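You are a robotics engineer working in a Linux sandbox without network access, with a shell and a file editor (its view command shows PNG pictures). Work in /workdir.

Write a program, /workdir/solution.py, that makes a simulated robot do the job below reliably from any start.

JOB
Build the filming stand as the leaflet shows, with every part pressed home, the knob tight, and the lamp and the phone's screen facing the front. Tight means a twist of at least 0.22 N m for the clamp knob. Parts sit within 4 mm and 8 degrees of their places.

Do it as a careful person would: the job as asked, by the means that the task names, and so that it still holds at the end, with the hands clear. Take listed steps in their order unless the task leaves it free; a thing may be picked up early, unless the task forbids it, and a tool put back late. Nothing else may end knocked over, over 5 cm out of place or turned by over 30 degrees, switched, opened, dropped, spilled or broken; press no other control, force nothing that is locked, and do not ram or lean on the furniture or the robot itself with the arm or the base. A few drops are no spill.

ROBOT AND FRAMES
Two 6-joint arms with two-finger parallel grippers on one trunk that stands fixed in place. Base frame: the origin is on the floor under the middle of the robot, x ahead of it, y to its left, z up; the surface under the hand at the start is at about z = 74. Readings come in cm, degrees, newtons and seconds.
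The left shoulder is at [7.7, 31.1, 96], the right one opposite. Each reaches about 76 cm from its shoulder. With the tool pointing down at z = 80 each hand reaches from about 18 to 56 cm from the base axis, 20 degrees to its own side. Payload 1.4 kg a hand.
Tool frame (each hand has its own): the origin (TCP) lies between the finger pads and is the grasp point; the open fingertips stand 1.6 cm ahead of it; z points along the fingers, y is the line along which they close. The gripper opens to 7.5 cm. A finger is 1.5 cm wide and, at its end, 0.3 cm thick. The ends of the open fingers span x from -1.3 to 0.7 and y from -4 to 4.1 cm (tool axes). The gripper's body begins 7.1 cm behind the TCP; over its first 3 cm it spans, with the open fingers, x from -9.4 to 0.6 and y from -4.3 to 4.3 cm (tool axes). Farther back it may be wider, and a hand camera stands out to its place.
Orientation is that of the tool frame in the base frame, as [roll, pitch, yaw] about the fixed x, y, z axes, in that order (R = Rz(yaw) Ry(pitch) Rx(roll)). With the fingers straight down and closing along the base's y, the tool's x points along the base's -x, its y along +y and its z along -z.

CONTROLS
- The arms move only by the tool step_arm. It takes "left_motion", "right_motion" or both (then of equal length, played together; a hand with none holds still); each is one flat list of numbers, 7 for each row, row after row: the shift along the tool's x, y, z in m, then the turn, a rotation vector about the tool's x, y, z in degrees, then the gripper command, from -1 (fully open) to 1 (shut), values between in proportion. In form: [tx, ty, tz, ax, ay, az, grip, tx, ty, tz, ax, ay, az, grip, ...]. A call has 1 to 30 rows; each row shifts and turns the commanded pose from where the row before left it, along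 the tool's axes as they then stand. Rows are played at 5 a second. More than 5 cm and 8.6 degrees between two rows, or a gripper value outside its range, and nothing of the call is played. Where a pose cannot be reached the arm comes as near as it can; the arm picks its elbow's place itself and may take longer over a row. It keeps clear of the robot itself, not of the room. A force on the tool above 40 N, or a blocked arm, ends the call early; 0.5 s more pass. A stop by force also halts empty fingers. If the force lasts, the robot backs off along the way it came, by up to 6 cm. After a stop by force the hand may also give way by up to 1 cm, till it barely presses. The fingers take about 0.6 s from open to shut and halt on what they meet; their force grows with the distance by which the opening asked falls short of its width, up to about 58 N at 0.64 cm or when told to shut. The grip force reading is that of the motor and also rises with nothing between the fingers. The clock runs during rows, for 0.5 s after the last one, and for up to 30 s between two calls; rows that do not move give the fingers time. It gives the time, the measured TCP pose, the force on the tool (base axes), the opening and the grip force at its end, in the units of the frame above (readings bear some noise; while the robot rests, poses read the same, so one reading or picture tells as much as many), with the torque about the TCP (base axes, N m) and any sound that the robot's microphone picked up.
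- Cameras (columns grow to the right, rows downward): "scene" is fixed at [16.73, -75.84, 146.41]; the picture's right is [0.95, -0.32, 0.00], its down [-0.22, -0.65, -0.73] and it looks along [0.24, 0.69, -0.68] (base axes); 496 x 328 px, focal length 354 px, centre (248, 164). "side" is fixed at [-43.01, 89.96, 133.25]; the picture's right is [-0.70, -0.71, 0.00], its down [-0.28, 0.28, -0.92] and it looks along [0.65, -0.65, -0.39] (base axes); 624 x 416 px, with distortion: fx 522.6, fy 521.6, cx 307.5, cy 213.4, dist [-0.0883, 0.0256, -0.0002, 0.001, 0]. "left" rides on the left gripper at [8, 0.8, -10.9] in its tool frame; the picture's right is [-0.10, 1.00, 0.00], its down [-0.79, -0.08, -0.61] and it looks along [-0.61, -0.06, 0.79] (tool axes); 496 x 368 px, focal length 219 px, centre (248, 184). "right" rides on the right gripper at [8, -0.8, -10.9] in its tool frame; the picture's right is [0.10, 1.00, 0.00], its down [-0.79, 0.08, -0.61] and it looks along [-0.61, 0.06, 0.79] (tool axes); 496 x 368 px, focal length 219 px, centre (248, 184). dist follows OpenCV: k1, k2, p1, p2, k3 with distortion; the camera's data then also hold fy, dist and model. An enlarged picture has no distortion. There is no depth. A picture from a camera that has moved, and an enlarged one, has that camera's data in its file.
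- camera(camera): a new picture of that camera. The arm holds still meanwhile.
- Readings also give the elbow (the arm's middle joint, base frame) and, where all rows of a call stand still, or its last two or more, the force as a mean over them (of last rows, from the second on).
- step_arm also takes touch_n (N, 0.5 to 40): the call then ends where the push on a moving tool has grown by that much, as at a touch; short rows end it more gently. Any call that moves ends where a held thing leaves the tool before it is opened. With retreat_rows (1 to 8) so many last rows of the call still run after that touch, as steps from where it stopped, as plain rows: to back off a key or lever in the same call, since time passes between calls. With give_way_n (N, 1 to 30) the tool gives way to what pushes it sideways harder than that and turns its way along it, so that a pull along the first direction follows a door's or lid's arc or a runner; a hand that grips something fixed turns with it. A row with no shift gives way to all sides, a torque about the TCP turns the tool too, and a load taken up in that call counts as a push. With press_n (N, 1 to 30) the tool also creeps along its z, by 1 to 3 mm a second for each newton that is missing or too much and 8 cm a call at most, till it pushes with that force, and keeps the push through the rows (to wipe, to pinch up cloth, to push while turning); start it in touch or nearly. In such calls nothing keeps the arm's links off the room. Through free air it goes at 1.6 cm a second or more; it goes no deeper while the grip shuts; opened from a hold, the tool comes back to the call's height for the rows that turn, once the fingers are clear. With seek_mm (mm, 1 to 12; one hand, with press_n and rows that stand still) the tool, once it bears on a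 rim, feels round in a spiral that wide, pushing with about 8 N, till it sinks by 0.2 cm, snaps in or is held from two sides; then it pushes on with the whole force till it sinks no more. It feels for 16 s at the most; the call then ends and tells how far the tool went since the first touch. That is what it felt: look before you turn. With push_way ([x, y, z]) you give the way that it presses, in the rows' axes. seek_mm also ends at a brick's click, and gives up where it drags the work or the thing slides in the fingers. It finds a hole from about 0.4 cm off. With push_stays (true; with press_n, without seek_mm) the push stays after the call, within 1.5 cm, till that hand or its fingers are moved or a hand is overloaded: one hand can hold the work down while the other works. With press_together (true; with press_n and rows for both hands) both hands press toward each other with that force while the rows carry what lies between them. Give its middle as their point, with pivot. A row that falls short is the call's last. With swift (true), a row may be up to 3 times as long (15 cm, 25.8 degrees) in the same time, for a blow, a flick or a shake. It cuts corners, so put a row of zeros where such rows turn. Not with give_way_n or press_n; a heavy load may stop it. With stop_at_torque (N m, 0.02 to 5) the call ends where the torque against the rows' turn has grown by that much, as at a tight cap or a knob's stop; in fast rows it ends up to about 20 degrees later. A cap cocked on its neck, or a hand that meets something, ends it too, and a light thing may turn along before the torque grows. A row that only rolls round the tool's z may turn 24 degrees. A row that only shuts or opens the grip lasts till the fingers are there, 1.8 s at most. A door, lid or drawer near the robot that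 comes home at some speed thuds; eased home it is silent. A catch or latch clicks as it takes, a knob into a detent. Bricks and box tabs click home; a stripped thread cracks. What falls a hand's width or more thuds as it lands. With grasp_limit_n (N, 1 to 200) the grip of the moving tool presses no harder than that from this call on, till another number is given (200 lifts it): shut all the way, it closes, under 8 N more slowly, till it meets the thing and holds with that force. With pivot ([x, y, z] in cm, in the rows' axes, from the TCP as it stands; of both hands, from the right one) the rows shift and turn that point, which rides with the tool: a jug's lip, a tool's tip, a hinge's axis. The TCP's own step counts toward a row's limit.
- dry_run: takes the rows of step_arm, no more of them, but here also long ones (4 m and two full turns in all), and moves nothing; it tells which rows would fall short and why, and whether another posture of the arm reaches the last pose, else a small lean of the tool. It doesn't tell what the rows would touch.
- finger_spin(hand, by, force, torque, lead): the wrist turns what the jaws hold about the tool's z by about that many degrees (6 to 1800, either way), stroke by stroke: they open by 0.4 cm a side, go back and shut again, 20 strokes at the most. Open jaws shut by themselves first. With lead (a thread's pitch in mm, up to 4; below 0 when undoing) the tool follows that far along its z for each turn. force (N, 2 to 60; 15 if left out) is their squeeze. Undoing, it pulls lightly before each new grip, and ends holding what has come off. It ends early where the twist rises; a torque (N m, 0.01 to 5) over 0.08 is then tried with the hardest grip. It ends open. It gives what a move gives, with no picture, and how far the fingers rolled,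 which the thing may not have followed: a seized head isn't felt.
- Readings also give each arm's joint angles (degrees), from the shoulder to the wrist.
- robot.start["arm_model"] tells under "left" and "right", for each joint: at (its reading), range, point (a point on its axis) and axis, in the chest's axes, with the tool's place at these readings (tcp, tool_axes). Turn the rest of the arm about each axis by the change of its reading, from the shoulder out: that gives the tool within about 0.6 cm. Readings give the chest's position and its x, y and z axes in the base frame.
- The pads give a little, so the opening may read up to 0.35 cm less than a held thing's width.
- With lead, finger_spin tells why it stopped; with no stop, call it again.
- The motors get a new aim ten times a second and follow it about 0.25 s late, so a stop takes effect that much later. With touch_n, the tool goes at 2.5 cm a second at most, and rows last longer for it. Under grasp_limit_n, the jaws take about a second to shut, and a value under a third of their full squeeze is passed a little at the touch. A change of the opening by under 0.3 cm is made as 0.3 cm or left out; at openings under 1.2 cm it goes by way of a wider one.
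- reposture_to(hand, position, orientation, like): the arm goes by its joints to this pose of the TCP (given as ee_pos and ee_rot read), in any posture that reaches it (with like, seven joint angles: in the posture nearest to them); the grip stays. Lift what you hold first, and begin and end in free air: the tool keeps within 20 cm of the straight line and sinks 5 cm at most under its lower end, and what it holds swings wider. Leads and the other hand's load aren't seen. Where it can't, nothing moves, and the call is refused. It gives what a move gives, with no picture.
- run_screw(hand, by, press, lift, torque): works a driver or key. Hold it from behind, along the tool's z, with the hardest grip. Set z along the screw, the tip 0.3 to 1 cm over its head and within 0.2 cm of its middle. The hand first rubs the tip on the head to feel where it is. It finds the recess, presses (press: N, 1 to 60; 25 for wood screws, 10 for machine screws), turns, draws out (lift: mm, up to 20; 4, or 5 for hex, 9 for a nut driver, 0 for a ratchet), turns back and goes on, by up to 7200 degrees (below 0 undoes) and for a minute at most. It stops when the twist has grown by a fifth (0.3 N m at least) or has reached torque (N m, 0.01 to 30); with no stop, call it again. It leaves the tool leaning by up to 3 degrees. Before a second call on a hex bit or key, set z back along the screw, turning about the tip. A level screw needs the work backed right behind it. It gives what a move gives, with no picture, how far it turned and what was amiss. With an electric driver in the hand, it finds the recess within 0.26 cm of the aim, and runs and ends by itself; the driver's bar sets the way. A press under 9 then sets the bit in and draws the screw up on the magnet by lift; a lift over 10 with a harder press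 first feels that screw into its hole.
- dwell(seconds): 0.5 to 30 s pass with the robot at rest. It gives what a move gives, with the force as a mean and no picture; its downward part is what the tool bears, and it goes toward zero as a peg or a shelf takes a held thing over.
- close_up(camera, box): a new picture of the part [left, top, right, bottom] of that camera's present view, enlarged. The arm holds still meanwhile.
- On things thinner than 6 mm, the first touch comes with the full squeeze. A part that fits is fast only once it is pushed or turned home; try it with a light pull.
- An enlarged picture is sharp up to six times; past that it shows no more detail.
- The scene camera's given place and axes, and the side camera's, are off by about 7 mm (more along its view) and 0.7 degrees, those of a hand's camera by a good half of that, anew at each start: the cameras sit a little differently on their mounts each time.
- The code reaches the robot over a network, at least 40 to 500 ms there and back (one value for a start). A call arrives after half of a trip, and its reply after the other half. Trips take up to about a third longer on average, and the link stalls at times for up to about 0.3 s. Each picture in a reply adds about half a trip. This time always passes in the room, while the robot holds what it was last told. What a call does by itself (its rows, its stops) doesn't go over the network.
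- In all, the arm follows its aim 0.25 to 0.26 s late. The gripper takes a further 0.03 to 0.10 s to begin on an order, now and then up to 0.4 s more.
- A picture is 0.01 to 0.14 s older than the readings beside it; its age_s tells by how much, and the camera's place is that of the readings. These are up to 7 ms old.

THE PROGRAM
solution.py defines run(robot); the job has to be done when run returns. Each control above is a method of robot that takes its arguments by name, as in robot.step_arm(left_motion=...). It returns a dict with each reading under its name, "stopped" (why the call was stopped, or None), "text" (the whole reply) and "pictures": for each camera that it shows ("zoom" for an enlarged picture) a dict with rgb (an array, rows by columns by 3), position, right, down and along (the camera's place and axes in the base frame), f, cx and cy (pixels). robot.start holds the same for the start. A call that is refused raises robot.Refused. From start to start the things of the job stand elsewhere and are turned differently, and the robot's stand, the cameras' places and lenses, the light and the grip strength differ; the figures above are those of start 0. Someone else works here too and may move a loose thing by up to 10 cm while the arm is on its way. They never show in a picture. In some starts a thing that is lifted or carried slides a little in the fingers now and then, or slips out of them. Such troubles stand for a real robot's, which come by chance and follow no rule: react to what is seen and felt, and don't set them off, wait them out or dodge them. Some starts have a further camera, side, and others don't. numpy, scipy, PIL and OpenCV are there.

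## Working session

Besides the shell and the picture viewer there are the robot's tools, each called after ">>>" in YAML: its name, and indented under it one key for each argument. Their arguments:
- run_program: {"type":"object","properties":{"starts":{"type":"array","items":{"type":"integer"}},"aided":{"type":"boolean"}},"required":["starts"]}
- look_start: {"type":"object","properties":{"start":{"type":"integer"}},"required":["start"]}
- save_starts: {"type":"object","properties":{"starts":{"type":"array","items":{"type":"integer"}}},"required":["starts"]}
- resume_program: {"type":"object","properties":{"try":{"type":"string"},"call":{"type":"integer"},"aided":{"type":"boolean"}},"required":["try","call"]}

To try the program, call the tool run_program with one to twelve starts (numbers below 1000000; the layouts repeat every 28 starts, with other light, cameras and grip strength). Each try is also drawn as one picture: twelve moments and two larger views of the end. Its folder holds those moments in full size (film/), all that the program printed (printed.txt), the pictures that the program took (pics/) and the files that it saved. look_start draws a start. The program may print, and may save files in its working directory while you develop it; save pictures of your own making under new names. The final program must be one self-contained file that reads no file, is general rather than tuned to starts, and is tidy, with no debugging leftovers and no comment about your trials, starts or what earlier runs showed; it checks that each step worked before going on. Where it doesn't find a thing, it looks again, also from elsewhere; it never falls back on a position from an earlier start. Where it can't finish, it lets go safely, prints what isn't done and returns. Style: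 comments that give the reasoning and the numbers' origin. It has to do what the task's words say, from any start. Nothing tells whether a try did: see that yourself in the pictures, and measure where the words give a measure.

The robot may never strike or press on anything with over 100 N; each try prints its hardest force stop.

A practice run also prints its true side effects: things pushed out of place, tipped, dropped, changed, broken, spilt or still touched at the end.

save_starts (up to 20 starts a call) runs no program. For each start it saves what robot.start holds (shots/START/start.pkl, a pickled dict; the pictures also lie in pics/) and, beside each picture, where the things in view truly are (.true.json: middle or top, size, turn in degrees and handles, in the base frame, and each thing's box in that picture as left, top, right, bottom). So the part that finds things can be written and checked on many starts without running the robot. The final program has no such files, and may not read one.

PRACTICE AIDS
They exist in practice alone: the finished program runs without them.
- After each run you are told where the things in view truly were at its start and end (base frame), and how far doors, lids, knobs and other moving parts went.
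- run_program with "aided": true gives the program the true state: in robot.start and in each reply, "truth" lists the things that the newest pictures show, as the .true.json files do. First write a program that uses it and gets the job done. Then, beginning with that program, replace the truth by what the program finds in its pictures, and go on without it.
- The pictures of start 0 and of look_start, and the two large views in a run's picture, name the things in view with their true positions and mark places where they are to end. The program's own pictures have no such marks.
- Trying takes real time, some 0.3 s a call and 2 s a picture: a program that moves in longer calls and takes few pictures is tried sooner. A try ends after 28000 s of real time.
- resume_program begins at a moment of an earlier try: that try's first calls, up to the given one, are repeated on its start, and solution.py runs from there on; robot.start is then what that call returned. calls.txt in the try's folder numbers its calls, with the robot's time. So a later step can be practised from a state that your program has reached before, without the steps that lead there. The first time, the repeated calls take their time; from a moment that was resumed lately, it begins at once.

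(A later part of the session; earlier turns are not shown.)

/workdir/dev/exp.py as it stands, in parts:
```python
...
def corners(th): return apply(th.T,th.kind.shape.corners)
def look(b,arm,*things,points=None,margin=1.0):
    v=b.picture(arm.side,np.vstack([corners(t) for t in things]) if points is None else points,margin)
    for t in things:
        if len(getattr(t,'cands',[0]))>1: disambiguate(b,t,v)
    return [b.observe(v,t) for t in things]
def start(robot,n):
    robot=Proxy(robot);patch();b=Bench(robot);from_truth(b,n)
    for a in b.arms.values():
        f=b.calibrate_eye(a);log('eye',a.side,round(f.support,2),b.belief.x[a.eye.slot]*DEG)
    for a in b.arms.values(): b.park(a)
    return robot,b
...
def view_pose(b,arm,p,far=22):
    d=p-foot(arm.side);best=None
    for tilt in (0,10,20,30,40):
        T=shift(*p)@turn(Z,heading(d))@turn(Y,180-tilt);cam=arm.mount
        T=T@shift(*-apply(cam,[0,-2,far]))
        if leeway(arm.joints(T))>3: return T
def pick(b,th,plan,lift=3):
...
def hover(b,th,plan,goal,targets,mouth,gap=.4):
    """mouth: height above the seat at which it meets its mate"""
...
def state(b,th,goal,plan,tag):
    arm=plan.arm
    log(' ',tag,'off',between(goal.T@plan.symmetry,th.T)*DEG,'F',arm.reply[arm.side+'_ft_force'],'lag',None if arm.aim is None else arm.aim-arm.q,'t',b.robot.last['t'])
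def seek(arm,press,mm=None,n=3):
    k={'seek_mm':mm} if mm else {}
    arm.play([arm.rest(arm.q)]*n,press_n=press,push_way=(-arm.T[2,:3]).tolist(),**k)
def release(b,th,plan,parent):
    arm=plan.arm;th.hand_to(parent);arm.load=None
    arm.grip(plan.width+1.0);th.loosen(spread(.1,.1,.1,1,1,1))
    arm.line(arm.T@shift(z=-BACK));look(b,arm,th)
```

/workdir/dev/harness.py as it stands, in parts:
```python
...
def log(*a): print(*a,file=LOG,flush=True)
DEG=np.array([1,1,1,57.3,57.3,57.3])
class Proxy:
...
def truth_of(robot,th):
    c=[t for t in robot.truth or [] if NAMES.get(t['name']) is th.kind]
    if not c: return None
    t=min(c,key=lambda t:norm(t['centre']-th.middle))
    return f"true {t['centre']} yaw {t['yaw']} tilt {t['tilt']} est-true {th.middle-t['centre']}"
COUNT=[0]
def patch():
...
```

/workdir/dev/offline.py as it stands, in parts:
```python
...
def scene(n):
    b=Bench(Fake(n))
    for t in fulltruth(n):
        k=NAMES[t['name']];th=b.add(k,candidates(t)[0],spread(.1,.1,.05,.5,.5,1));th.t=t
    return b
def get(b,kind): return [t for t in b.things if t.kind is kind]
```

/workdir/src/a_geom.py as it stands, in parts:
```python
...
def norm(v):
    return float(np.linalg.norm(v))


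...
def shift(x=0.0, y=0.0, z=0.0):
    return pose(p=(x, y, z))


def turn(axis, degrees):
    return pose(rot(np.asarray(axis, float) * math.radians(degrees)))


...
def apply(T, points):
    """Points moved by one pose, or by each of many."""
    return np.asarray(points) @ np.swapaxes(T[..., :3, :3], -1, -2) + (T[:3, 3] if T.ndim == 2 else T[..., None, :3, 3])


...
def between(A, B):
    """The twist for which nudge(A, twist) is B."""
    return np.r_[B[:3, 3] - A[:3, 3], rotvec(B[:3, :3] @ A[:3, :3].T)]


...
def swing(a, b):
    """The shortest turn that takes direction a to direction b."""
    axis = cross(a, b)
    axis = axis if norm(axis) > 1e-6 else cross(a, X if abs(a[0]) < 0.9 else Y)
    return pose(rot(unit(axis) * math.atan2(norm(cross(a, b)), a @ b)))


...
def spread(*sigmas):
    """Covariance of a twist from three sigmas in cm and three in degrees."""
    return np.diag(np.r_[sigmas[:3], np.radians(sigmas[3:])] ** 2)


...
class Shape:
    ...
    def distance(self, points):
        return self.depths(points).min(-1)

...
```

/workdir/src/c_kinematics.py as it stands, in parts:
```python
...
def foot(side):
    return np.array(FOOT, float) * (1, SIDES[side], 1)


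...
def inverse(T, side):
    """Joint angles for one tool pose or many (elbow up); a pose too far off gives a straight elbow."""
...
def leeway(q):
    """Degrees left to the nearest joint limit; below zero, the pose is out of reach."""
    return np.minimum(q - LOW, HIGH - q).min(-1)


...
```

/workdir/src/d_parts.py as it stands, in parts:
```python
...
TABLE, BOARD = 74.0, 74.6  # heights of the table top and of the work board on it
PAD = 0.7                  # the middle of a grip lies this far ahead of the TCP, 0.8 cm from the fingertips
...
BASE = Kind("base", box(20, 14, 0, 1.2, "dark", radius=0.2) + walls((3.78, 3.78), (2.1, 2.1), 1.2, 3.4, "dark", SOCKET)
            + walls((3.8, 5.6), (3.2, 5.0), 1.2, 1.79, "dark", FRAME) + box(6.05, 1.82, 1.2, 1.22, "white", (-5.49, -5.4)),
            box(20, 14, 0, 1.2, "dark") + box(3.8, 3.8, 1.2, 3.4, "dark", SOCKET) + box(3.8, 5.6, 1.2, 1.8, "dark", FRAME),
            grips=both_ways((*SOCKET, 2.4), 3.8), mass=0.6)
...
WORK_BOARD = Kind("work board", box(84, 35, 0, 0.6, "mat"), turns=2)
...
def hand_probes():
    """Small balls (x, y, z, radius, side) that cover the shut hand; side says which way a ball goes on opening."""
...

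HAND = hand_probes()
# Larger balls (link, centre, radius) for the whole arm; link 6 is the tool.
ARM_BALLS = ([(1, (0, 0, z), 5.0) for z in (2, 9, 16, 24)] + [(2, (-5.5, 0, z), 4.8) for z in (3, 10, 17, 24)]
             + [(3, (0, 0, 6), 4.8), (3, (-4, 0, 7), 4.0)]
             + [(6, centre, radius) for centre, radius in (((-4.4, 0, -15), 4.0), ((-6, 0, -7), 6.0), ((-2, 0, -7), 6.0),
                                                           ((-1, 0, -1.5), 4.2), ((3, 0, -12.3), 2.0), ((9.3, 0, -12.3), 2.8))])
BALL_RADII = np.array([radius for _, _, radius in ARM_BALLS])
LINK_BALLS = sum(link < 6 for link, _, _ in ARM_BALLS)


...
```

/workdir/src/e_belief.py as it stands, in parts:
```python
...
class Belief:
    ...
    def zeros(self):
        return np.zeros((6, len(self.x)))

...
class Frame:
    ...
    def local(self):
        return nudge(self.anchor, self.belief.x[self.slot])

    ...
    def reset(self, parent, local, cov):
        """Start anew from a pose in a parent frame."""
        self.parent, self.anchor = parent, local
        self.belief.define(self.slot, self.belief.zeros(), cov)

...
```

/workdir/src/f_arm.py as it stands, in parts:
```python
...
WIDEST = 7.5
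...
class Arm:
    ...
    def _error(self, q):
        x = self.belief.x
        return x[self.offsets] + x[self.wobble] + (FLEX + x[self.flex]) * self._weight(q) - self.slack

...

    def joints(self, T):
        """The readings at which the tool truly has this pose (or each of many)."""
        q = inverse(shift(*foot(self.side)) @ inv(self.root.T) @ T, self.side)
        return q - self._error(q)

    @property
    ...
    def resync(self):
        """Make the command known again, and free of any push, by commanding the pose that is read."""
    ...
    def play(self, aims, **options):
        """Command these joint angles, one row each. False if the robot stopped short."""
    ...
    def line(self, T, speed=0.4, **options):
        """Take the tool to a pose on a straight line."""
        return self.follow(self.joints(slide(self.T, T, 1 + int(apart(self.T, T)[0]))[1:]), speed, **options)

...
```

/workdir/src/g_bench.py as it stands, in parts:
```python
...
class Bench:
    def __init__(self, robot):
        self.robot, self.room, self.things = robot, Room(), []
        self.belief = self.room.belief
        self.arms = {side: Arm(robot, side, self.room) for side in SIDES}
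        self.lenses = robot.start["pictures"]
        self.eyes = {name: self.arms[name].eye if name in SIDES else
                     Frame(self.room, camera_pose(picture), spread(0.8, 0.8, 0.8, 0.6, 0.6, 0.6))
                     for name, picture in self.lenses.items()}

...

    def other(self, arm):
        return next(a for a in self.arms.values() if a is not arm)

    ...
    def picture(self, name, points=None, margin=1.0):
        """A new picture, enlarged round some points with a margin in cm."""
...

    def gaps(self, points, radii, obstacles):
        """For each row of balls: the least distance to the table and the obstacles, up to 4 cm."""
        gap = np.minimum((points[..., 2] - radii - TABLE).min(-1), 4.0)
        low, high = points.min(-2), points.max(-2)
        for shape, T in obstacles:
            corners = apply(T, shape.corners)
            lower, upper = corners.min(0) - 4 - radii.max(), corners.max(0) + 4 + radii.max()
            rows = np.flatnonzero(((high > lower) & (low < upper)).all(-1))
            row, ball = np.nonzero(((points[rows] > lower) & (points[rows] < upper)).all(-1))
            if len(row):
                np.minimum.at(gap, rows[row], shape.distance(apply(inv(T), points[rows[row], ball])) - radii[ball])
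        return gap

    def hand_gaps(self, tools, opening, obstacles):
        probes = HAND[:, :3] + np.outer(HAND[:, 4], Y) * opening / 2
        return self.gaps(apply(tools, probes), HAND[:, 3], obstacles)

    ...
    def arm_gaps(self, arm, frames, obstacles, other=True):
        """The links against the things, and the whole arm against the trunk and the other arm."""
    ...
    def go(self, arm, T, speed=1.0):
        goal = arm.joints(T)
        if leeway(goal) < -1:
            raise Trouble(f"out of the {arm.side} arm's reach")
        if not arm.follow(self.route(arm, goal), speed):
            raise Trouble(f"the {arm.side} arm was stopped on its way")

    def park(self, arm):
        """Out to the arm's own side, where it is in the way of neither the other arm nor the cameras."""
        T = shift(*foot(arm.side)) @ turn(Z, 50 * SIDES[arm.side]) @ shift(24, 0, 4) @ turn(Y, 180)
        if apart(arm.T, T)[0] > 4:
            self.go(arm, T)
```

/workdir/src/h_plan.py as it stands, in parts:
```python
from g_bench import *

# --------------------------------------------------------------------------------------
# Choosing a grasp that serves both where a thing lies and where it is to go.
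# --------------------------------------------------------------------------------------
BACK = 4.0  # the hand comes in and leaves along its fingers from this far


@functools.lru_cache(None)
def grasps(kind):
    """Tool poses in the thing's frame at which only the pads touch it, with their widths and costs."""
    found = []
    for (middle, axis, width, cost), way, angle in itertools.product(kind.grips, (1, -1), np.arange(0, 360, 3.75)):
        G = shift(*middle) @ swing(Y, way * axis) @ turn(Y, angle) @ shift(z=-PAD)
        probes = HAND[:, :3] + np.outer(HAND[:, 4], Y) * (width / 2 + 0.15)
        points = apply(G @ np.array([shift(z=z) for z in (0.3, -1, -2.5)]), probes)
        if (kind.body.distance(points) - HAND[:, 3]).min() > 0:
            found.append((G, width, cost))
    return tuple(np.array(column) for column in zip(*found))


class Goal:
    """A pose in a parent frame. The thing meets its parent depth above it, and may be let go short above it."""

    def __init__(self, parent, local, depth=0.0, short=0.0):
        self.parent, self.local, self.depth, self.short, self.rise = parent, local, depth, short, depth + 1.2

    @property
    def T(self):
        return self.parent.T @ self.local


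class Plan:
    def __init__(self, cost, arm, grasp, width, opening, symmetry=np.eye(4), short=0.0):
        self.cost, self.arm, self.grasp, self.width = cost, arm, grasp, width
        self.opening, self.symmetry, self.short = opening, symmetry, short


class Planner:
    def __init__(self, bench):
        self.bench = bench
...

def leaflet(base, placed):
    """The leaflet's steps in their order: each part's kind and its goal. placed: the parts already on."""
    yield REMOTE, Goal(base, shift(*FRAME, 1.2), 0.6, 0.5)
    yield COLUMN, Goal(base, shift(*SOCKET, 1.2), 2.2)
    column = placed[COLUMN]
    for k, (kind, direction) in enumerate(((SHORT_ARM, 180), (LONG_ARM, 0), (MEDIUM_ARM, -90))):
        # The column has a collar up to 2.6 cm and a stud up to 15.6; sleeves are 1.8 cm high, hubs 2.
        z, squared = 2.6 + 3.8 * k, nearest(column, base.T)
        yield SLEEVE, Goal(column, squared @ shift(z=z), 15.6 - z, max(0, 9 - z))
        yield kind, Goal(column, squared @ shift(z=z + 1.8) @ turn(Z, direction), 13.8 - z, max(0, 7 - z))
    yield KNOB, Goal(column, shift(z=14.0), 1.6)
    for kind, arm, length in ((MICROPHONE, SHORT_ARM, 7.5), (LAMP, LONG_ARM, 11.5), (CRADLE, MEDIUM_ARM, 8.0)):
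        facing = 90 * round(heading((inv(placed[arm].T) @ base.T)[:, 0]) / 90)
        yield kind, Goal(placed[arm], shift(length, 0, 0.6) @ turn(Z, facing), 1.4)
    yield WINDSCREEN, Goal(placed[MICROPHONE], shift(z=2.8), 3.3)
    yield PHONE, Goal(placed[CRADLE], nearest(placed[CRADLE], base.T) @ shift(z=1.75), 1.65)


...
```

View /workdir/v/a.png

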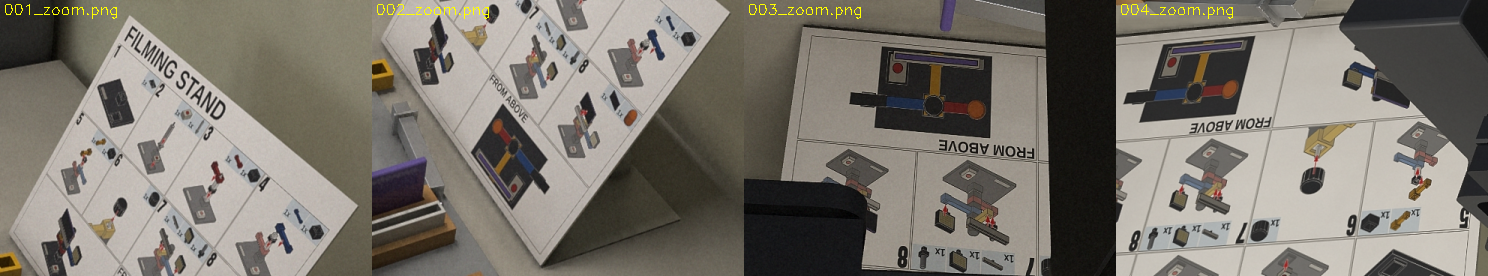

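```bash
cd /workdir; python3 - <<'E'
s=open('src/g_bench.py').read()
s=s.replace('''        probes = HAND[:, :3] + np.outer(HAND[:, 4], Y) * opening / 2
        return self.gaps(apply(tools, probes), HAND[:, 3], obstacles)''','''        return self.gaps(apply(tools, hand_points(opening)), HAND[:, 3], obstacles)''')
open('src/g_bench.py','w').write(s)
s=open('src/d_parts.py').read()
s=s.replace('''HAND = hand_probes()
''','''HAND = hand_probes()


def hand_points(opening):
    """The middles of these balls at one opening, or at each of many."""
    return HAND[:, :3] + np.multiply.outer(np.asarray(opening) / 2, np.outer(HAND[:, 4], Y))


''')
open('src/d_parts.py','w').write(s)
s=open('src/f_arm.py').read()
s=s.replace('''    def joints(self, T):
        """The readings at which the tool truly has this pose (or each of many)."""
        q = inverse(shift(*foot(self.side)) @ inv(self.root.T) @ T, self.side)
        return q - self._error(q)
''','''    def joints(self, T, rough=False):
        """The readings at which the tool truly has this pose (or each of many)."""
        q = inverse(shift(*foot(self.side)) @ inv(self.root.T) @ T, self.side)
        return q - (self.belief.x[self.offsets] if rough else self._error(q))
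''')
open('src/f_arm.py','w').write(s)
s=open('src/h_plan.py').read()
tail=s[s.index('def leaflet'):]
head='''from g_bench import *

# --------------------------------------------------------------------------------------
# Choosing a grasp that serves both where a thing lies and where it is to go. Costs are
# plain numbers: about 1 for an easy grasp, infinite for one that is blocked or out of reach.
# --------------------------------------------------------------------------------------
BACK = 3.5  # the hand comes in and leaves along its fingers from this far


class Grasps:
    """All tool poses in a thing's frame at which only the pads touch it."""

    def __init__(self, kind):
        found = []
        for (middle, axis, width, cost), way, angle in itertools.product(kind.grips, (1, -1), np.arange(0, 360, 3.75)):
            G = shift(*middle) @ swing(Y, way * axis) @ turn(Y, angle) @ shift(z=-PAD)
            points = apply(G @ np.array([shift(z=z) for z in (0.2, -1, -2.5)]), hand_points(width + 0.3))
            if (kind.body.distance(points) - HAND[:, 3]).min() > 0:
                found.append((G, width, cost))
        self.poses, self.widths, self.costs = (np.array(column) for column in zip(*found))
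        # twins[s, i]: the grasp that grasp i becomes when the thing is turned by its symmetry s.
        tree = cKDTree(self.poses.reshape(-1, 16))
        self.twins = np.array([tree.query((S @ self.poses).reshape(-1, 16))[1] for S in kind.symmetries])


grasps = functools.lru_cache(None)(Grasps)


class Goal:
    """A pose in a parent frame. The thing meets its parent depth above it, and may be let go short above it."""

    def __init__(self, parent, local, depth=0.0, short=0.0):
        self.parent, self.local, self.depth, self.short = parent, local, depth, short

    @property
    def T(self):
        return self.parent.T @ self.local


class Plan:
    """One carry: the arm, its grasp, the opening to come in with, and the goal with the thing's turn there."""

    def __init__(self, cost, arm, grasp, width, opening, goal, symmetry, short):
        self.cost, self.arm, self.grasp, self.width, self.opening = cost, arm, grasp, width, opening
        self.goal, self.symmetry, self.short = goal, symmetry, short

    @property
    def T(self):
        return self.goal.T @ self.symmetry


def strain(arm, tools, rise):
    """The cost of working at each tool pose: more near the joints' limits, and more aslant."""
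    room = np.min([leeway(arm.joints(T, True)) for T in (tools, tools @ shift(z=-BACK), shift(z=rise) @ tools)], 0)
    slant = np.degrees(np.arccos(np.clip(-tools[..., 2, 2], -1, 1)))
    return np.where((room > 2) & (slant < 100), 5 / np.maximum(room, 2) + (slant / 40) ** 2, np.inf)


class Planner:
    def __init__(self, bench):
        self.bench, self.arms = bench, list(bench.arms.values())

    def crowding(self, stations, obstacles):
        """The cost of the hand's nearness to things over some stations (tool poses, openings)."""
        gap = np.full(len(stations[0][0]), 4.0)
        for tools, openings in stations:
            left = np.flatnonzero(gap > 0.05)
            gap[left] = np.minimum(gap[left], self.bench.hand_gaps(tools[left], openings[left], obstacles))
        return np.where(gap > 0.05, 0.25 / (np.abs(gap) + 0.1), np.inf)

    def reach(self, kind, T, rise, obstacles, among):
        """For each arm and grasp, the cost of the posture with the thing at T."""
        G = grasps(kind)
        costs = np.full((2, len(G.poses)), np.inf)
        for cost, arm in zip(costs, self.arms):
            cost[among] = strain(arm, T @ G.poses[among], rise)
            left = np.flatnonzero(np.isfinite(cost))
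            frames = arm.frames(arm.joints(T @ G.poses[left], True))
            cost[left[self.bench.arm_gaps(arm, frames, obstacles, False) < 1]] = np.inf
        return costs

    def picking(self, kind, T, obstacles, among=slice(None)):
        """Costs of taking a thing up at T, by arm and grasp, and for each grasp the opening to come in with."""
        G = grasps(kind)
        costs = self.reach(kind, T, 2.5, obstacles, among) + G.costs
        left = np.flatnonzero(np.isfinite(costs).any(0))
        tools, widths, spares = T @ G.poses[left], G.widths[left], np.array([1.2, 0.55])
        options = [0.3 / spare + self.crowding([(tools, widths)] + [(tools @ shift(z=-back), np.minimum(widths + 2 * spare, WIDEST))
                                                                    for back in (0, 1.5, BACK)], obstacles) for spare in spares]
        costs[:, left] += np.min(options, 0)
        openings = G.widths.copy()
        openings[left] = np.minimum(widths + 2 * spares[np.argmin(options, 0)], WIDEST)
        return costs, openings

    def placing(self, kind, goal, obstacles, among=slice(None)):
        """Costs of setting a thing down, and for each grasp how far short of its place it must be let go."""
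        G, rise = grasps(kind), goal.depth + 1.2
        costs = self.reach(kind, goal.T, rise, obstacles, among)
        left = np.flatnonzero(np.isfinite(costs).any(0))
        extra, shorts = np.full(len(G.poses), np.inf), np.zeros(len(G.poses))
        for short in np.linspace(0, goal.short, 1 + math.ceil(goal.short)):
            tools, widths = shift(z=short) @ goal.T @ G.poses[left], G.widths[left]
            stations = [(tools @ shift(z=-back), widths + 0.9) for back in (0, 1.5, BACK)]
            stations += [(shift(z=z) @ tools, widths) for z in np.linspace(0, rise - short, 2 + int(rise / 2.5))]
            extra[left], shorts[left] = short + self.crowding(stations, obstacles), short
            left = left[np.isinf(extra[left])]
        return costs + extra, shorts

    def join(self, kind, picking, placing, goal):
        """The cheapest carry with one grasp at both ends, or None."""
        G = grasps(kind)
        total = picking[0][:, None] + placing[0][:, G.twins]
        a, s, i = np.unravel_index(total.argmin(), total.shape)
        if np.isfinite(total[a, s, i]):
            return Plan(total[a, s, i], self.arms[a], G.poses[i], G.widths[i], picking[1][i], goal, kind.symmetries[s],
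                        placing[1][G.twins[s, i]])

    def spots(self, kind, rest, obstacles):
        """Free places on the board for a thing in one of its rests, at any turn."""
        board = self.bench.board
        radius = np.linalg.norm(apply(rest, kind.body.corners)[:, :2], axis=1).max()
        grid = apply(board.T, [(x, y, 0.6) for x in np.arange(-41 + radius, 41.1 - radius, 2.5)
                               for y in np.linspace(-16.7 + radius, 16.7 - radius, 12)])
        standing = [(shape, T) for shape, T in obstacles if shape is not WORK_BOARD.body]
        gaps = self.bench.gaps(grid[:, None] + np.outer((1, 6, 11), Z), np.full(3, radius), standing + self.bench.reserved, False)
        order = np.argsort(-gaps + 0.02 * np.linalg.norm(grid[:, :2] - (38, 0), axis=1))
        chosen = []
        for point in grid[order[gaps[order] > 0.8]]:
            if all(norm(point - other) > 4.5 for other in chosen):
                chosen.append(point)
        return np.array([shift(*point) @ turn(Z, yaw) @ rest for point in chosen[:45]
                         for yaw in np.arange(0, 360, 20) + RANDOM.uniform(0, 20)]).reshape(-1, 4, 4)

    def by_way_of_spot(self, thing, picking, onward, obstacles):
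        """The best first carry to a free spot. onward: by arm and grasp, what the rest costs from there."""
        kind, G, options = thing.kind, grasps(thing.kind), []
        for rest in kind.steady:
            level = self.crowding([(shift(z=TABLE) @ rest @ G.poses, np.minimum(G.widths + 1.1, WIDEST))], [])
            poses = self.spots(kind, rest, obstacles)
            total, among = np.zeros(len(poses)), []
            for costs in (picking[0] + level, onward + level):
                least = np.full(len(poses), np.inf)
                for arm, cost in zip(self.arms, costs):
                    order = np.argsort(cost)[:np.isfinite(cost).sum()]
                    for i in np.r_[order[:6], order[6::1 + len(order) // 10]]:
                        least = np.minimum(least, cost[i] + strain(arm, poses @ G.poses[i], 2.5))
                        among.append(i)
                total += least
            options += [(cost, T, np.unique(among)) for cost, T in zip(total, poses) if np.isfinite(cost)]
        best = None
        for count, (cost, T, among) in enumerate(sorted(options, key=lambda option: option[0])[:150]):
            if best and (count > 12 or cost > best.cost):
                break
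            goal = Goal(self.bench.room, T)
            plan = self.join(kind, picking, self.placing(kind, goal, obstacles, among), goal)
            if plan:
                plan.cost += (self.picking(kind, T, obstacles, among)[0] + onward).min()
                best = plan if plan.cost < (best.cost if best else np.inf) else best
        return best

    def carry(self, thing, goal):
        """The next carry toward a goal: straight there, or first to a spot from where that goes better."""
        kind, obstacles = thing.kind, self.bench.obstacles(thing)
        picking, placing = self.picking(kind, thing.T, obstacles), self.placing(kind, goal, obstacles)
        plan = self.join(kind, picking, placing, goal)
        onward = placing[0][:, grasps(kind).twins].min(1)
        # A second carry is worth it only where it saves more than the cost of an awkward one.
        if plan is None or plan.cost > onward.min() + 6:
            detour = self.by_way_of_spot(thing, picking, onward, obstacles)
            plan = detour if detour and (plan is None or detour.cost + 1 < plan.cost) else plan
        return plan


'''
open('src/h_plan.py','w').write(head+tail)
s=open('src/g_bench.py').read()
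s=s.replace('''    def gaps(self, points, radii, obstacles):
        """For each row of balls: the least distance to the table and the obstacles, up to 4 cm."""
        gap = np.minimum((points[..., 2] - radii - TABLE).min(-1), 4.0)
''','''    def gaps(self, points, radii, obstacles, table=True):
        """For each row of balls: the least distance to the table and the obstacles, up to 4 cm."""
        gap = np.minimum((points[..., 2] - radii - TABLE).min(-1), 4.0) if table else np.full(len(points), 4.0)
''')
s=s.replace('''        self.belief = self.room.belief
''','''        self.belief, self.reserved = self.room.belief, []
''')
s=s.replace('''    def other(self, arm):''','''    @property
    def board(self):
        return next(t for t in self.things if t.kind is WORK_BOARD)

    def other(self, arm):''')
open('src/g_bench.py','w').write(s)
E
cat > dev/simjob.py <<'E'
from offline import *
sl=lambda T:round(math.degrees(math.acos(-T[2,2])))
def run(n,site=None):
    b=scene(n);pl=Planner(b);base=get(b,BASE)[0];placed={};done=[]
    for kind,goal in leaflet(base,placed):
        th=[t for t in get(b,kind) if t not in done][0]
        for k in range(3):
            t0=time.time();p=pl.carry(th,goal)
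            if not p: print(f'  {kind.name:15} NONE at {th.middle[:2]} up {th.T[:3,2]} {time.time()-t0:.1f}s');break
            print(f'  {kind.name:15} {"->" if p.goal is goal else "via"} {p.arm.side:5} cost {p.cost:.1f} slant {sl(th.T@p.grasp)} {sl(p.T@p.grasp)} short {p.short:.1f} at {th.middle[:2].round()} to {p.T[:2,3].round()} {time.time()-t0:.1f}s')
            if p.goal is goal: break
            th.reset(b.room,p.T,np.eye(6))
        th.reset(goal.parent,goal.local,np.eye(6));placed[kind]=th;done.append(th)
if __name__=='__main__':
    for n in sys.argv[1:]: print(n);run(int(n))
E
./py dev/simjob.py 7 13
```

```text
7
  shutter remote  -> right cost 2.5 slant 19 19 short 0.5 at [ 20. -30.] to [32. -4.] 0.2s
  column          via left  cost 7.1 slant 20 19 short 0.0 at [50. -4.] to [31. 36.] 1.2s
  column          -> left  cost 4.7 slant 26 68 short 0.0 at [32. 29.] to [38.  3.] 0.1s
  sleeve          -> left  cost 5.5 slant 23 23 short 2.7 at [32. 42.] to [38.  3.] 0.3s
  short arm       via left  cost 6.4 slant 4 0 short 0.0 at [55. 31.] to [30. 42.] 0.9s
  short arm       -> left  cost 3.5 slant 23 23 short 0.9 at [31. 39.] to [38.  3.] 0.2s
  sleeve          -> left  cost 2.5 slant 19 19 short 0.0 at [22.  3.] to [38.  3.] 0.1s
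  long arm        -> left  cost 3.5 slant 0 0 short 0.0 at [43. 26.] to [38.  3.] 0.3s
  sleeve          -> left  cost 2.2 slant 4 4 short 0.0 at [20. 41.] to [38.  3.] 0.1s
  medium arm      -> right cost 2.1 slant 15 15 short 0.0 at [24. 12.] to [38.  3.] 0.2s
  clamp knob      -> left  cost 2.1 slant 15 15 short 0.0 at [ 29. -13.] to [38.  3.] 1.1s
  microphone      NONE at [ 50.1 -36.4] up [-0.99  0.09 -0.09] 0.4s
  lamp            NONE at [ 43.9 -40.4] up [-0.99  0.02  0.14] 0.4s
  cradle          NONE at [19.7 -8.8] up [0.19 0.98 0.  ] 0.4s
  windscreen      NONE at [ 32.8 -47.6] up [-0.1   0.99  0.02] 1.0s
  phone           NONE at [ 42.  -12.5] up [0. 0. 1.] 0.1s
13
  shutter remote  -> right cost 1.9 slant 0 0 short 0.0 at [ 27. -36.] to [38. -9.] 0.2s
  column          via right cost 6.7 slant 16 16 short 0.0 at [54. -8.] to [30. 12.] 0.3s
  column          -> left  cost 4.5 slant 26 68 short 0.0 at [33. 19.] to [43. -2.] 0.1s
  sleeve          -> left  cost 5.1 slant 43 56 short 0.0 at [59. 17.] to [43. -2.] 0.2s
  short arm       -> left  cost 3.6 slant 23 23 short 0.9 at [53. 11.] to [43. -2.] 0.2s
  sleeve          NONE at [58.9 11.5] up [ 0.08 -0.21  0.97] 0.2s
  long arm        -> left  cost 3.0 slant 19 19 short 0.0 at [37. 39.] to [43. -2.] 0.1s
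  sleeve          -> left  cost 2.7 slant 19 19 short 0.0 at [29. 37.] to [43. -2.] 0.1s
  medium arm      -> left  cost 2.3 slant 19 19 short 0.0 at [48. 29.] to [43. -2.] 0.1s
  clamp knob      -> right cost 2.2 slant 15 15 short 0.0 at [ 34. -18.] to [43. -2.] 0.7s
  microphone      NONE at [52.3 -2.5] up [-0.99 -0.07 -0.09] 0.2s
  lamp            NONE at [ 51. -44.] up [ 0.07 -1.   -0.03] 0.2s
  cradle          NONE at [27.8 -5.6] up [ 0.52 -0.86  0.  ] 0.1s
  windscreen      NONE at [ 35.8 -45.4] up [-0.64 -0.73 -0.24] 0.6s
  phone           NONE at [ 46.9 -17.7] up [0. 0. 1.] 0.1s
```

```bash
cd /workdir; python3 - <<'E'
s=open('dev/simjob.py').read()
s=s.replace("{time.time()-t0:.1f}s');break","{time.time()-t0:.1f}s',why(b,pl,th,goal));break")
s=s.replace("def run(","""def why(b,pl,th,goal):
    o=b.obstacles(th);f=lambda c:np.isfinite(c).sum(1)
    return 'reach',f(pl.reach(th.kind,th.T,2.5,[],slice(None))),'pick alone',f(pl.picking(th.kind,th.T,[(b.board.kind.body,b.board.T)])[0]),'pick',f(pl.picking(th.kind,th.T,o)[0]),'place',f(pl.placing(th.kind,goal,o)[0])
def run(""")
open('dev/simjob.py','w').write(s)
E
./py dev/simjob.py 7 13 | grep NONE | sed 's/array//g'
```

```text
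  microphone      NONE at [ 50.1 -36.4] up [-0.99  0.09 -0.09] 0.4s ('reach', ([ 0, 36]), 'pick alone', ([ 0, 15]), 'pick', ([0, 0]), 'place', ([123,  41]))
  lamp            NONE at [ 43.9 -40.4] up [-0.99  0.02  0.14] 0.5s ('reach', ([ 0, 46]), 'pick alone', ([ 0, 18]), 'pick', ([ 0, 18]), 'place', ([ 54, 110]))
  cradle          NONE at [19.7 -8.8] up [0.19 0.98 0.  ] 0.5s ('reach', ([6, 9]), 'pick alone', ([0, 0]), 'pick', ([0, 0]), 'place', ([63, 57]))
  windscreen      NONE at [ 32.8 -47.6] up [-0.1   0.99  0.02] 0.9s ('reach', ([  0, 295]), 'pick alone', ([ 0, 36]), 'pick', ([ 0, 32]), 'place', ([258,  29]))
  phone           NONE at [ 42.  -12.5] up [0. 0. 1.] 0.1s ('reach', ([20, 32]), 'pick alone', ([20, 32]), 'pick', ([0, 4]), 'place', ([29, 28]))
  sleeve          NONE at [58.9 11.5] up [ 0.08 -0.21  0.97] 0.2s ('reach', ([33, 12]), 'pick alone', ([0, 0]), 'pick', ([0, 0]), 'place', ([38, 41]))
  microphone      NONE at [52.3 -2.5] up [-0.99 -0.07 -0.09] 0.2s ('reach', ([37, 38]), 'pick alone', ([ 7, 10]), 'pick', ([0, 0]), 'place', ([111,  43]))
  lamp            NONE at [ 51. -44.] up [ 0.07 -1.   -0.03] 0.2s ('reach', ([ 0, 89]), 'pick alone', ([ 0, 62]), 'pick', ([ 0, 48]), 'place', ([ 35, 117]))
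  cradle          NONE at [27.8 -5.6] up [ 0.52 -0.86  0.  ] 0.1s ('reach', ([105,  44]), 'pick alone', ([19, 10]), 'pick', ([0, 0]), 'place', ([54, 57]))
  windscreen      NONE at [ 35.8 -45.4] up [-0.64 -0.73 -0.24] 0.6s ('reach', ([  0, 307]), 'pick alone', ([ 0, 86]), 'pick', ([ 0, 76]), 'place', ([234,  32]))
  phone           NONE at [ 46.9 -17.7] up [0. 0. 1.] 0.1s ('reach', ([ 6, 32]), 'pick alone', ([ 6, 32]), 'pick', ([0, 4]), 'place', ([27, 28]))
```

```bash
cd /workdir; python3 - <<'E'
s=open('dev/exp.py').read()
s+='''
def put(b,th,plan):
    arm=plan.arm
    def tool(z): return shift(z=z)@plan.T@inv(th.local)
    b.go(arm,tool(2));arm.line(tool(-.2),.15);log('  put',between(plan.T,th.T)*DEG);release(b,th,plan,b.room)
def fetch(b,pl,th,goal):
    while True:
        plan=pl.carry(th,goal);pick(b,th,plan)
        if plan.goal is goal: return plan
        put(b,th,plan)
'''
open('dev/exp.py','w').write(s)
E
cat > solution.py <<'E'
import sys; sys.path[:0]=['/workdir/src','/workdir/dev']
from exp import *
import os
def run(robot):
  try:
    robot,b=start(robot,int(os.getcwd().split('start')[-1]));pl=Planner(b)
    base,remote,col=get(b,BASE)[0],get(b,REMOTE)[0],get(b,COLUMN)[0]
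    for arm in b.arms.values():
        for th in (base,col):
            T=view_pose(b,arm,th.middle,26)
            if T is not None: b.go(arm,T);look(b,arm,th)
        b.park(arm)
    placed={};done=[]
    for kind,g in list(itertools.islice(leaflet(base,placed),2)):
        th=[t for t in get(b,kind) if t not in done][0]
        plan=fetch(b,pl,th,g);tool=hover(b,th,plan,g,[base],g.depth);arm=plan.arm
        state(b,th,g,plan,'hover')
        arm.line(tool(0),.1);state(b,th,g,plan,'down');look(b,arm,th,base,points=corners(th))
        state(b,th,g,plan,'seen')
        seek(arm,20,5);state(b,th,g,plan,'seek');look(b,arm,th,base,points=corners(th))
        arm.resync();state(b,th,g,plan,'resync')
        release(b,th,plan,base);state(b,th,g,plan,'released')
  except Exception: log(traceback.format_exc())
E
```

```text
(no output)
```

>>> run_program:
  starts: [7]
  aided: true

```text
start 7: the program ran to its end; ended at 178 s after 97 calls; force stops 0; side effects: none; picture: runs/015_start7/film.png
truly, at the start (base frame, cm): stand base middle [35.5, 3.3, 76.3], turned -88.0 degrees; spacer sleeve middle [31.8, 41.6, 75.5], turned 15.0 degrees; short stand arm middle [54.9, 30.7, 75.4], turned 179.0 degrees; spacer sleeve middle [22.4, 3.0, 75.5], turned 106.0 degrees; long stand arm middle [42.9, 26.0, 75.6], turned -119.0 degrees; spacer sleeve middle [20.2, 40.6, 75.5], turned 51.0 degrees; medium stand arm middle [23.7, 12.1, 75.6], turned 14.0 degrees; phone middle [42.0, -12.5, 78.6], turned -178.0 degrees; shutter remote middle [20.1, -30.5, 75.4], turned -45.0 degrees; square column middle [50.2, -3.6, 75.9], turned -73.0 degrees; clamp knob middle [28.9, -13.2, 75.6], turned -134.0 degrees; microphone middle [50.1, -36.4, 75.7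], turned 175.0 degrees; foam windscreen middle [32.8, -47.6, 75.5], turned 96.0 degrees; video lamp middle [43.9, -40.4, 75.4], turned 179.0 degrees; phone cradle middle [19.7, -8.8, 75.5], turned 79.0 degrees; phone block middle [42.1, -14.5, 75.7], turned -88.0 degrees
truly, at the end (base frame, cm): stand base middle [35.6, 3.3, 76.3], turned -89.0 degrees; spacer sleeve middle [31.8, 41.6, 75.5], turned 15.0 degrees; short stand arm middle [54.9, 30.7, 75.4], turned 179.0 degrees; spacer sleeve middle [22.4, 3.0, 75.5], turned 106.0 degrees; long stand arm middle [42.9, 25.9, 75.6], turned -119.0 degrees; spacer sleeve middle [20.2, 40.6, 75.5], turned 51.0 degrees; medium stand arm middle [23.7, 12.1, 75.6], turned 14.0 degrees; phone middle [42.1, -12.5, 78.6], turned -178.0 degrees; shutter remote middle [32.3, -3.5, 76.7], turned -89.0 degrees; square column middle [38.1, 3.3, 83.7], turned 90.0 degrees; clamp knob middle [28.9, -13.2, 75.6], turned -134.0 degrees; microphone middle [50.1, -36.4, 75.7], turned 175.0 degrees; foam windscreen middle [32.8, -47.6, 75.5], turned 96.0 degrees; video lamp middle [43.9, -40.4, 75.4], turned 179.0 degrees; phone cradle middle [19.7, -8.8, 75.5], turned 79.0 degrees; work board middle [35.6, 3.3, 74.3], turned -88.0 degrees
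```

```bash
cd /workdir; ./lg 90 start zzz 420 | tail -n +10
```

```text
  o5 [18] shutter remote sup 0.88 n 144 d [-0.22 -0.04  0.15 -0.5   0.36  0.17] true [20.1, -30.5, 75.4] yaw -45.0 tilt 0 est-true [-0.02 -0.    0.01]
  settle 1 calls: [ 0.19  0.05 -0.03 -0.02 -0.6   0.19] -> [ 0.17  0.05 -0.02 -0.04 -0.55  0.19]
  settle 2 calls: [ 0.2  -0.04  0.01 -0.04 -0.7  -0.03] -> [ 0.04  0.01  0.01 -0.38 -0.24  0.02]
  width 2.89 want 3.0 force 55.4
  lifted [-0.18 -0.07  2.91] [-1.3, 0.2, 0.7] [-0.8, -0.1, -4.7]
  o6 [26] shutter remote sup 0.86 n 94 d [-0.01  0.02 -0.1  -0.71  0.48 -0.06] true [19.9, -30.6, 78.3] yaw -45.0 tilt 1 est-true [-0.04 -0.01 -0.02]
  in hand [-0.04  0.01  0.06  0.13  0.94  0.11]
PLACE shutter remote q [ 36.88  55.52  74.13  64.5  -10.97  32.41] t 49.8
  o7 [28] base sup 0.75 n 304 d [-0.12 -0.14  0.04 -0.14  0.54 -0.4 ] true [35.5, 3.3, 76.3] yaw -88.0 tilt 0 est-true [0.03 0.04 0.01]
  o8 [30] shutter remote sup 0.94 n 96 d [-0.   -0.01  0.1  -0.29 -0.67 -0.12] true [32.4, -3.8, 78.4] yaw -88.0 tilt 2 est-true [-0.13  0.09  0.06]
  o8 [30] base sup 0.78 n 162 d [-0.06  0.04 -0.09  0.19  0.51  0.1 ] true [35.5, 3.3, 76.3] yaw -88.0 tilt 0 est-true [0.03 0.05 0.  ]
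  settle 6 calls: [ 0.28  0.29 -0.18  0.74  0.11 -0.16] -> [-0.06 -0.04  0.02  0.26  0.87  0.18]
  o9 [38] shutter remote sup 0.94 n 96 d [ 0.   -0.    0.04 -0.09 -0.28 -0.03] true [32.4, -3.7, 77.5] yaw -89.0 tilt 1 est-true [-0.14  0.15  0.06]
  o9 [38] base sup 0.79 n 168 d [-0.01  0.02 -0.04  0.14  0.47  0.06] true [35.5, 3.3, 76.3] yaw -88.0 tilt 0 est-true [ 0.03  0.06 -0.  ]
  settle 0 calls: [0.   0.03 0.   0.55 1.27 0.3 ] -> [0.   0.03 0.   0.55 1.27 0.3 ]
  hover off [-0.01 -0.02  0.99 -0.55 -1.27 -0.3 ] F [-2.8, -1.1, 1.9] lag [-0.05  1.29 -0.2   0.29 -0.01  0.55] t 63.3
  down off [-0.02  0.09  0.24 -0.03 -0.31  0.22] F [-9.0, -4.5, 1.7] lag [-0.37  1.21 -0.76  0.15 -0.84 -0.73] t 64.9
  o10 [40] shutter remote sup 0.95 n 96 d [ 0.   -0.    0.03 -0.06 -0.16  0.02] true [32.3, -3.6, 76.7] yaw -88.0 tilt 0 est-true [-0.03  0.17  0.14]
  o10 [40] base sup 0.77 n 233 d [0.04 0.06 0.06 0.36 0.24 0.07] true [35.5, 3.3, 76.3] yaw -88.0 tilt 0 est-true [ 0.03  0.06 -0.  ]
  seen off [-0.06  0.06  0.22 -0.35 -0.48  0.19] F [-9.0, -4.5, 1.7] lag [-0.39  1.24 -0.74  0.02 -0.82 -0.77] t 64.9
  [41 t=84.7] step_arm {'press_n': 20, 'push_way': [-0.3201126486609083, -0.009531889940962277, 0.9473315339634015], 'seek_mm': 5} stopped: None {'the right tool went since the first touch': [-0.04, 0.04, 0.01]}
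  seek off [-0.06  0.3  -0.05 -0.59 -0.19  0.35] F [8.3, -0.6, 17.6] lag None t 84.7
  o11 [42] shutter remote sup 0.96 n 76 d [ 0.   -0.    0.02 -0.   -0.14  0.04] true [32.3, -3.6, 76.7] yaw -88.0 tilt 0 est-true [-0.13  0.37 -0.19]
  o11 [42] base sup 0.52 n 253 d [-0.01 -0.07 -0.    0.03 -0.2  -0.01] true [35.5, 3.3, 76.3] yaw -88.0 tilt 0 est-true [ 0.03  0.05 -0.  ]
  resync off [-0.2   0.25  0.15 -0.84  0.19  0.38] F [-0.1, -1.3, 0.5] lag [ 0.19  0.1   0.26 -0.34 -0.03  0.11] t 85.7
  o12 [46] shutter remote sup 0.91 n 144 d [ 0.1  -0.2   0.09  0.06 -0.33 -0.29] true [32.3, -3.6, 76.7] yaw -88.0 tilt 0 est-true [-0.14  0.17  0.08]
  released off [-0.13  0.09  0.21 -0.76 -0.11  0.12] F [-2.6, -0.2, -2.6] lag [-0.45 -1.13 -1.14  0.91  0.53 -0.72] t 88.6
PICK column left cost 6.99 grasp [-0.66  0.    5.77] [0.95 0.   0.32] short 0.0 q [-36.45  68.95  43.33  52.29   8.14  34.57] t 94.8
  o13 [49] column sup 0.70 n 223 d [ 0.03  0.07 -0.04  0.07  0.27  0.31] true [50.2, -3.6, 75.9] yaw -73.0 tilt 93 est-true [ 0.03 -0.02 -0.04]
  settle 1 calls: [ 0.14 -0.21 -0.2  -0.01 -0.18 -0.2 ] -> [ 0.03 -0.03  0.19  0.5   0.16  0.05]
  settle 4 calls: [ 0.13 -0.07 -0.28 -0.09  0.14 -0.19] -> [-0.08  0.06  0.01  0.2   0.67  0.17]
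  width 1.94 want 2.0 force 55.7
  lifted [-0.27  0.19  2.01] [9.6, -7.1, 0.9] [-0.8, 0.4, -4.6]
  o14 [59] column sup 0.71 n 188 d [ 0.1  -0.05 -0.03 -0.08  0.77 -0.68] true [50.2, -3.3, 77.9] yaw -65.0 tilt 94 est-true [-0.23 -0.15  0.05]
  in hand [ 0.01  0.05 -0.04  0.84  0.59  0.35]
  put [-0.23 -0.03  0.07  0.37  0.37 -0.46]
  o15 [64] column sup 0.66 n 220 d [0.06 0.13 0.2  0.9  0.54 0.32] true [32.3, 28.6, 75.9] yaw -76.0 tilt 93 est-true [-0.4   0.19  0.02]
PICK column left cost 4.71 grasp [-0.65  0.    8.27] [ 0.92  0.   -0.38] short 0.0 q [-24.47  37.99 118.65  39.27 -21.3   47.24] t 122.3
  o16 [66] column sup 0.76 n 140 d [ 0.25 -0.12 -0.12 -0.62  0.03 -0.48] true [32.3, 28.6, 75.9] yaw -76.0 tilt 93 est-true [-0.16  0.08  0.06]
  settle 1 calls: [ 0.43  0.09  0.09  0.04 -0.79  0.24] -> [0.08 0.06 0.21 0.15 0.07 0.29]
  settle 4 calls: [ 0.46 -0.12  0.05 -0.24 -0.59  0.3 ] -> [-0.02  0.03 -0.01 -0.11  0.26  0.36]
  width 1.94 want 2.0 force 56.2
  lifted [-0.3   0.09  2.79] [2.0, -0.4, -0.3] [0.0, -0.1, -4.6]
  o17 [76] column sup 0.87 n 97 d [-0.1  -0.01 -0.14  0.16 -0.2   0.35] true [32.0, 28.8, 78.7] yaw -64.0 tilt 94 est-true [-0.16 -0.03 -0.04]
  in hand [-0.02 -0.06  0.11 -0.09  0.06 -0.29]
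PLACE column q [-21.95  23.94 131.65 -21.61  57.18  41.53] t 136.6
  o18 [78] base sup 0.68 n 80 d [-0.15 -0.1  -0.35  0.1   0.13  0.18] true [35.5, 3.3, 76.3] yaw -88.0 tilt 0 est-true [ 0.03  0.04 -0.01]
  o19 [80] column sup 0.84 n 182 d [-0.02  0.11  0.05 -0.86 -0.02 -0.48] true [38.1, 3.6, 87.0] yaw 92.0 tilt 0 est-true [ 0.   -0.14 -0.1 ]
  o19 [80] base sup 0.69 n 461 d [-0.05 -0.03 -0.04 -0.16  0.29  0.31] true [35.5, 3.3, 76.3] yaw -88.0 tilt 0 est-true [ 0.02  0.03 -0.02]
  settle 3 calls: [ 0.08  0.03 -0.17  0.3  -0.23  0.07] -> [ 0.03  0.04 -0.1   0.28 -0.1   0.14]
  o20 [85] column sup 0.84 n 194 d [-0.01  0.09  0.01 -0.   -0.03 -0.06] true [38.1, 3.5, 86.3] yaw 92.0 tilt 0 est-true [ 0.03 -0.13  0.  ]
  o20 [85] base sup 0.69 n 251 d [-0.02 -0.04  0.04 -0.09  0.13  0.03] true [35.5, 3.3, 76.3] yaw -88.0 tilt 0 est-true [ 0.02  0.03 -0.02]
  settle 4 calls: [-0.05  0.02 -0.11  0.33 -0.09  0.1 ] -> [-0.01 -0.03 -0.06  0.24  0.11  0.22]
  hover off [ 0.01  0.04  2.65 -0.24 -0.11 -0.22] F [1.1, 0.0, -2.8] lag [ 0.06 -0.26 -0.37 -0.63  0.81  0.65] t 152.7
  down off [-0.08 -0.11  0.29 -0.67  0.25 -0.14] F [0.5, 1.0, 2.9] lag [-0.17  0.74  0.47 -1.28 -0.69 -0.19] t 155.5
  o21 [91] column sup 0.67 n 82 d [-0.02 -0.01  0.01 -0.06  0.06 -0.03] true [38.1, 3.4, 83.9] yaw 92.0 tilt 0 est-true [-0.01 -0.09 -0.05]
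  o21 [91] base sup 0.75 n 169 d [-0.02 -0.   -0.08  0.24  0.16  0.1 ] true [35.5, 3.3, 76.3] yaw -88.0 tilt 0 est-true [ 0.02  0.03 -0.02]
  seen off [-0.02 -0.18  0.36 -0.89  0.25 -0.17] F [0.5, 1.0, 2.9] lag [-0.17  0.6   0.63 -1.13 -0.64  0.02] t 155.5
  [92 t=173.5] step_arm {'press_n': 20, 'push_way': [0.9232681843415074, 0.0071825571135857, 0.38408888379650696], 'seek_mm': 5} stopped: None {'the left tool went since the first touch': [-0.03, -0.06, -0.13]}
  seek off [ 0.02 -1.03 -0.09 -7.83 -0.71 -3.73] F [-2.8, -8.9, 9.8] lag None t 173.5
  o22 [93] column sup 0.70 n 67 d [-0.06 -0.24  0.15  0.08 -0.1   0.09] true [38.1, 3.4, 83.7] yaw 90.0 tilt 1 est-true [ 0.01 -0.09 -0.25]
  o22 [93] base sup 0.34 n 231 d [ 0.06  0.02 -0.05  0.25  0.92 -0.28] true [35.6, 3.3, 76.3] yaw -89.0 tilt 0 est-true [-0.08  0.03 -0.02]
  resync off [-0.02 -1.21  0.09 -8.19 -0.54 -3.96] F [-1.5, -0.3, -0.4] lag [ 0.11 -0.07 -0.21 -0.69  0.35  0.24] t 174.5
  o23 [97] column sup 0.64 n 114 d [-0.1   0.03 -0.19 -0.12  1.09 -0.08] true [38.1, 3.3, 83.7] yaw 90.0 tilt 0 est-true [ 0.   -0.01 -0.25]
  released off [-0.06 -1.2  -0.04 -8.4   0.42 -3.97] F [-0.8, -2.0, -4.7] lag [ 0.28 -1.6  -0.92  1.47  0.82  0.8 ] t 177.5
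```

```bash
cd /workdir; cat >> dev/harness.py <<'E'
import os,json,d_parts
KINDS={k.name:k for k in vars(d_parts).values() if isinstance(k,Kind)}
def save(obj,robot,tag=''):
    class Pk(pickle.Pickler):
        def persistent_id(s,o):
            if isinstance(o,Kind): return ('kind',o.name)
            if isinstance(o,Proxy): return ('robot',0)
    with open(f'cp{robot.n}.pkl','wb') as f: Pk(f).dump((obj,robot.n,robot.truth,robot.last,COUNT[0]))
    log('CHECKPOINT',robot.n,tag)
def resumed(robot):
    """state saved by an earlier try, if this is a resumed one"""
    if 'arm_model' in robot.start: return None
    folder,n=open('/workdir/resume.txt').read().split();robot=Proxy(robot)
    class Un(pickle.Unpickler):
        def persistent_load(s,p): return KINDS[p[1]] if p[0]=='kind' else robot
    obj,robot.n,robot.truth,robot.last,COUNT[0]=Un(open(f'/workdir/runs/{folder}/cp{n}.pkl','rb')).load();patch()
    return robot,obj
E
cat > solution.py <<'E'
import sys; sys.path[:0]=['/workdir/src','/workdir/dev']
from exp import *
def pull(b,th,g,plan,N=6):
    arm=plan.arm;q=arm.q;z=arm.T[2,3]
    arm.play([arm.rest(q,(0,0,f)) for f in np.linspace(0,N,6)]+[arm.rest(q,(0,0,N))]*2);dz=arm.T[2,3]-z;F=arm.reply[arm.side+'_mean force']
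    b.picture(arm.side);log('  PULL',N,'rose',round(dz,2),F,truth_of(b.robot,th))
def push(b,th,g,plan,N):
    arm=plan.arm;q=arm.q;z=arm.T[2,3]
    arm.play([arm.rest(q,(0,0,-f)) for f in np.linspace(0,N,8)]+[arm.rest(q,(0,0,-N))]*3);dz=arm.T[2,3]-z;F=arm.reply[arm.side+'_mean force']
    b.picture(arm.side);log('  PUSH',N,'rose',round(dz,2),F,truth_of(b.robot,th));arm.play([arm.rest(arm.q)]*2)
def run(robot):
  try:
    robot,b=start(robot,int(os.getcwd().split('start')[-1]));pl=Planner(b)
    base,remote,col=get(b,BASE)[0],get(b,REMOTE)[0],get(b,COLUMN)[0]
    for arm in b.arms.values():
        for th in (base,col):
            T=view_pose(b,arm,th.middle,26)
            if T is not None: b.go(arm,T);look(b,arm,th)
        b.park(arm)
    placed={};done=[]
    for k,(kind,g) in enumerate(itertools.islice(leaflet(base,placed),8)):
        th=min([t for t in get(b,kind) if t not in done],key=lambda t:norm(t.middle-[32,35,75]))
        plan=fetch(b,pl,th,g);tool=hover(b,th,plan,g,[base] if k<2 else [col],g.depth);arm=plan.arm
        state(b,th,g,plan,'hover')
        arm.line(tool(g.depth-.8),.08);state(b,th,g,plan,'entered')
        if (inv(g.T)@th.T)[2,3]>g.depth-.25: seek(arm,6,5);state(b,th,g,plan,'seek');arm.resync()
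        arm.line(tool(plan.short),.2);state(b,th,g,plan,'down');b.picture(arm.side);log(truth_of(robot,th))
        if not plan.short and k!=1:
            push(b,th,g,plan,3);pull(b,th,g,plan,4);push(b,th,g,plan,12);pull(b,th,g,plan,4);push(b,th,g,plan,25);pull(b,th,g,plan,4);push(b,th,g,plan,5)
        release(b,th,plan,g.parent);th.reset(g.parent,g.local@plan.symmetry,spread(.05,.05,.2,1,1,2));look(b,arm,th);state(b,th,g,plan,'released')
        placed[kind]=th;done.append(th);save((b,placed,done),robot,kind.name)
  except Exception: log(traceback.format_exc())
E
```

```text
(no output)
```

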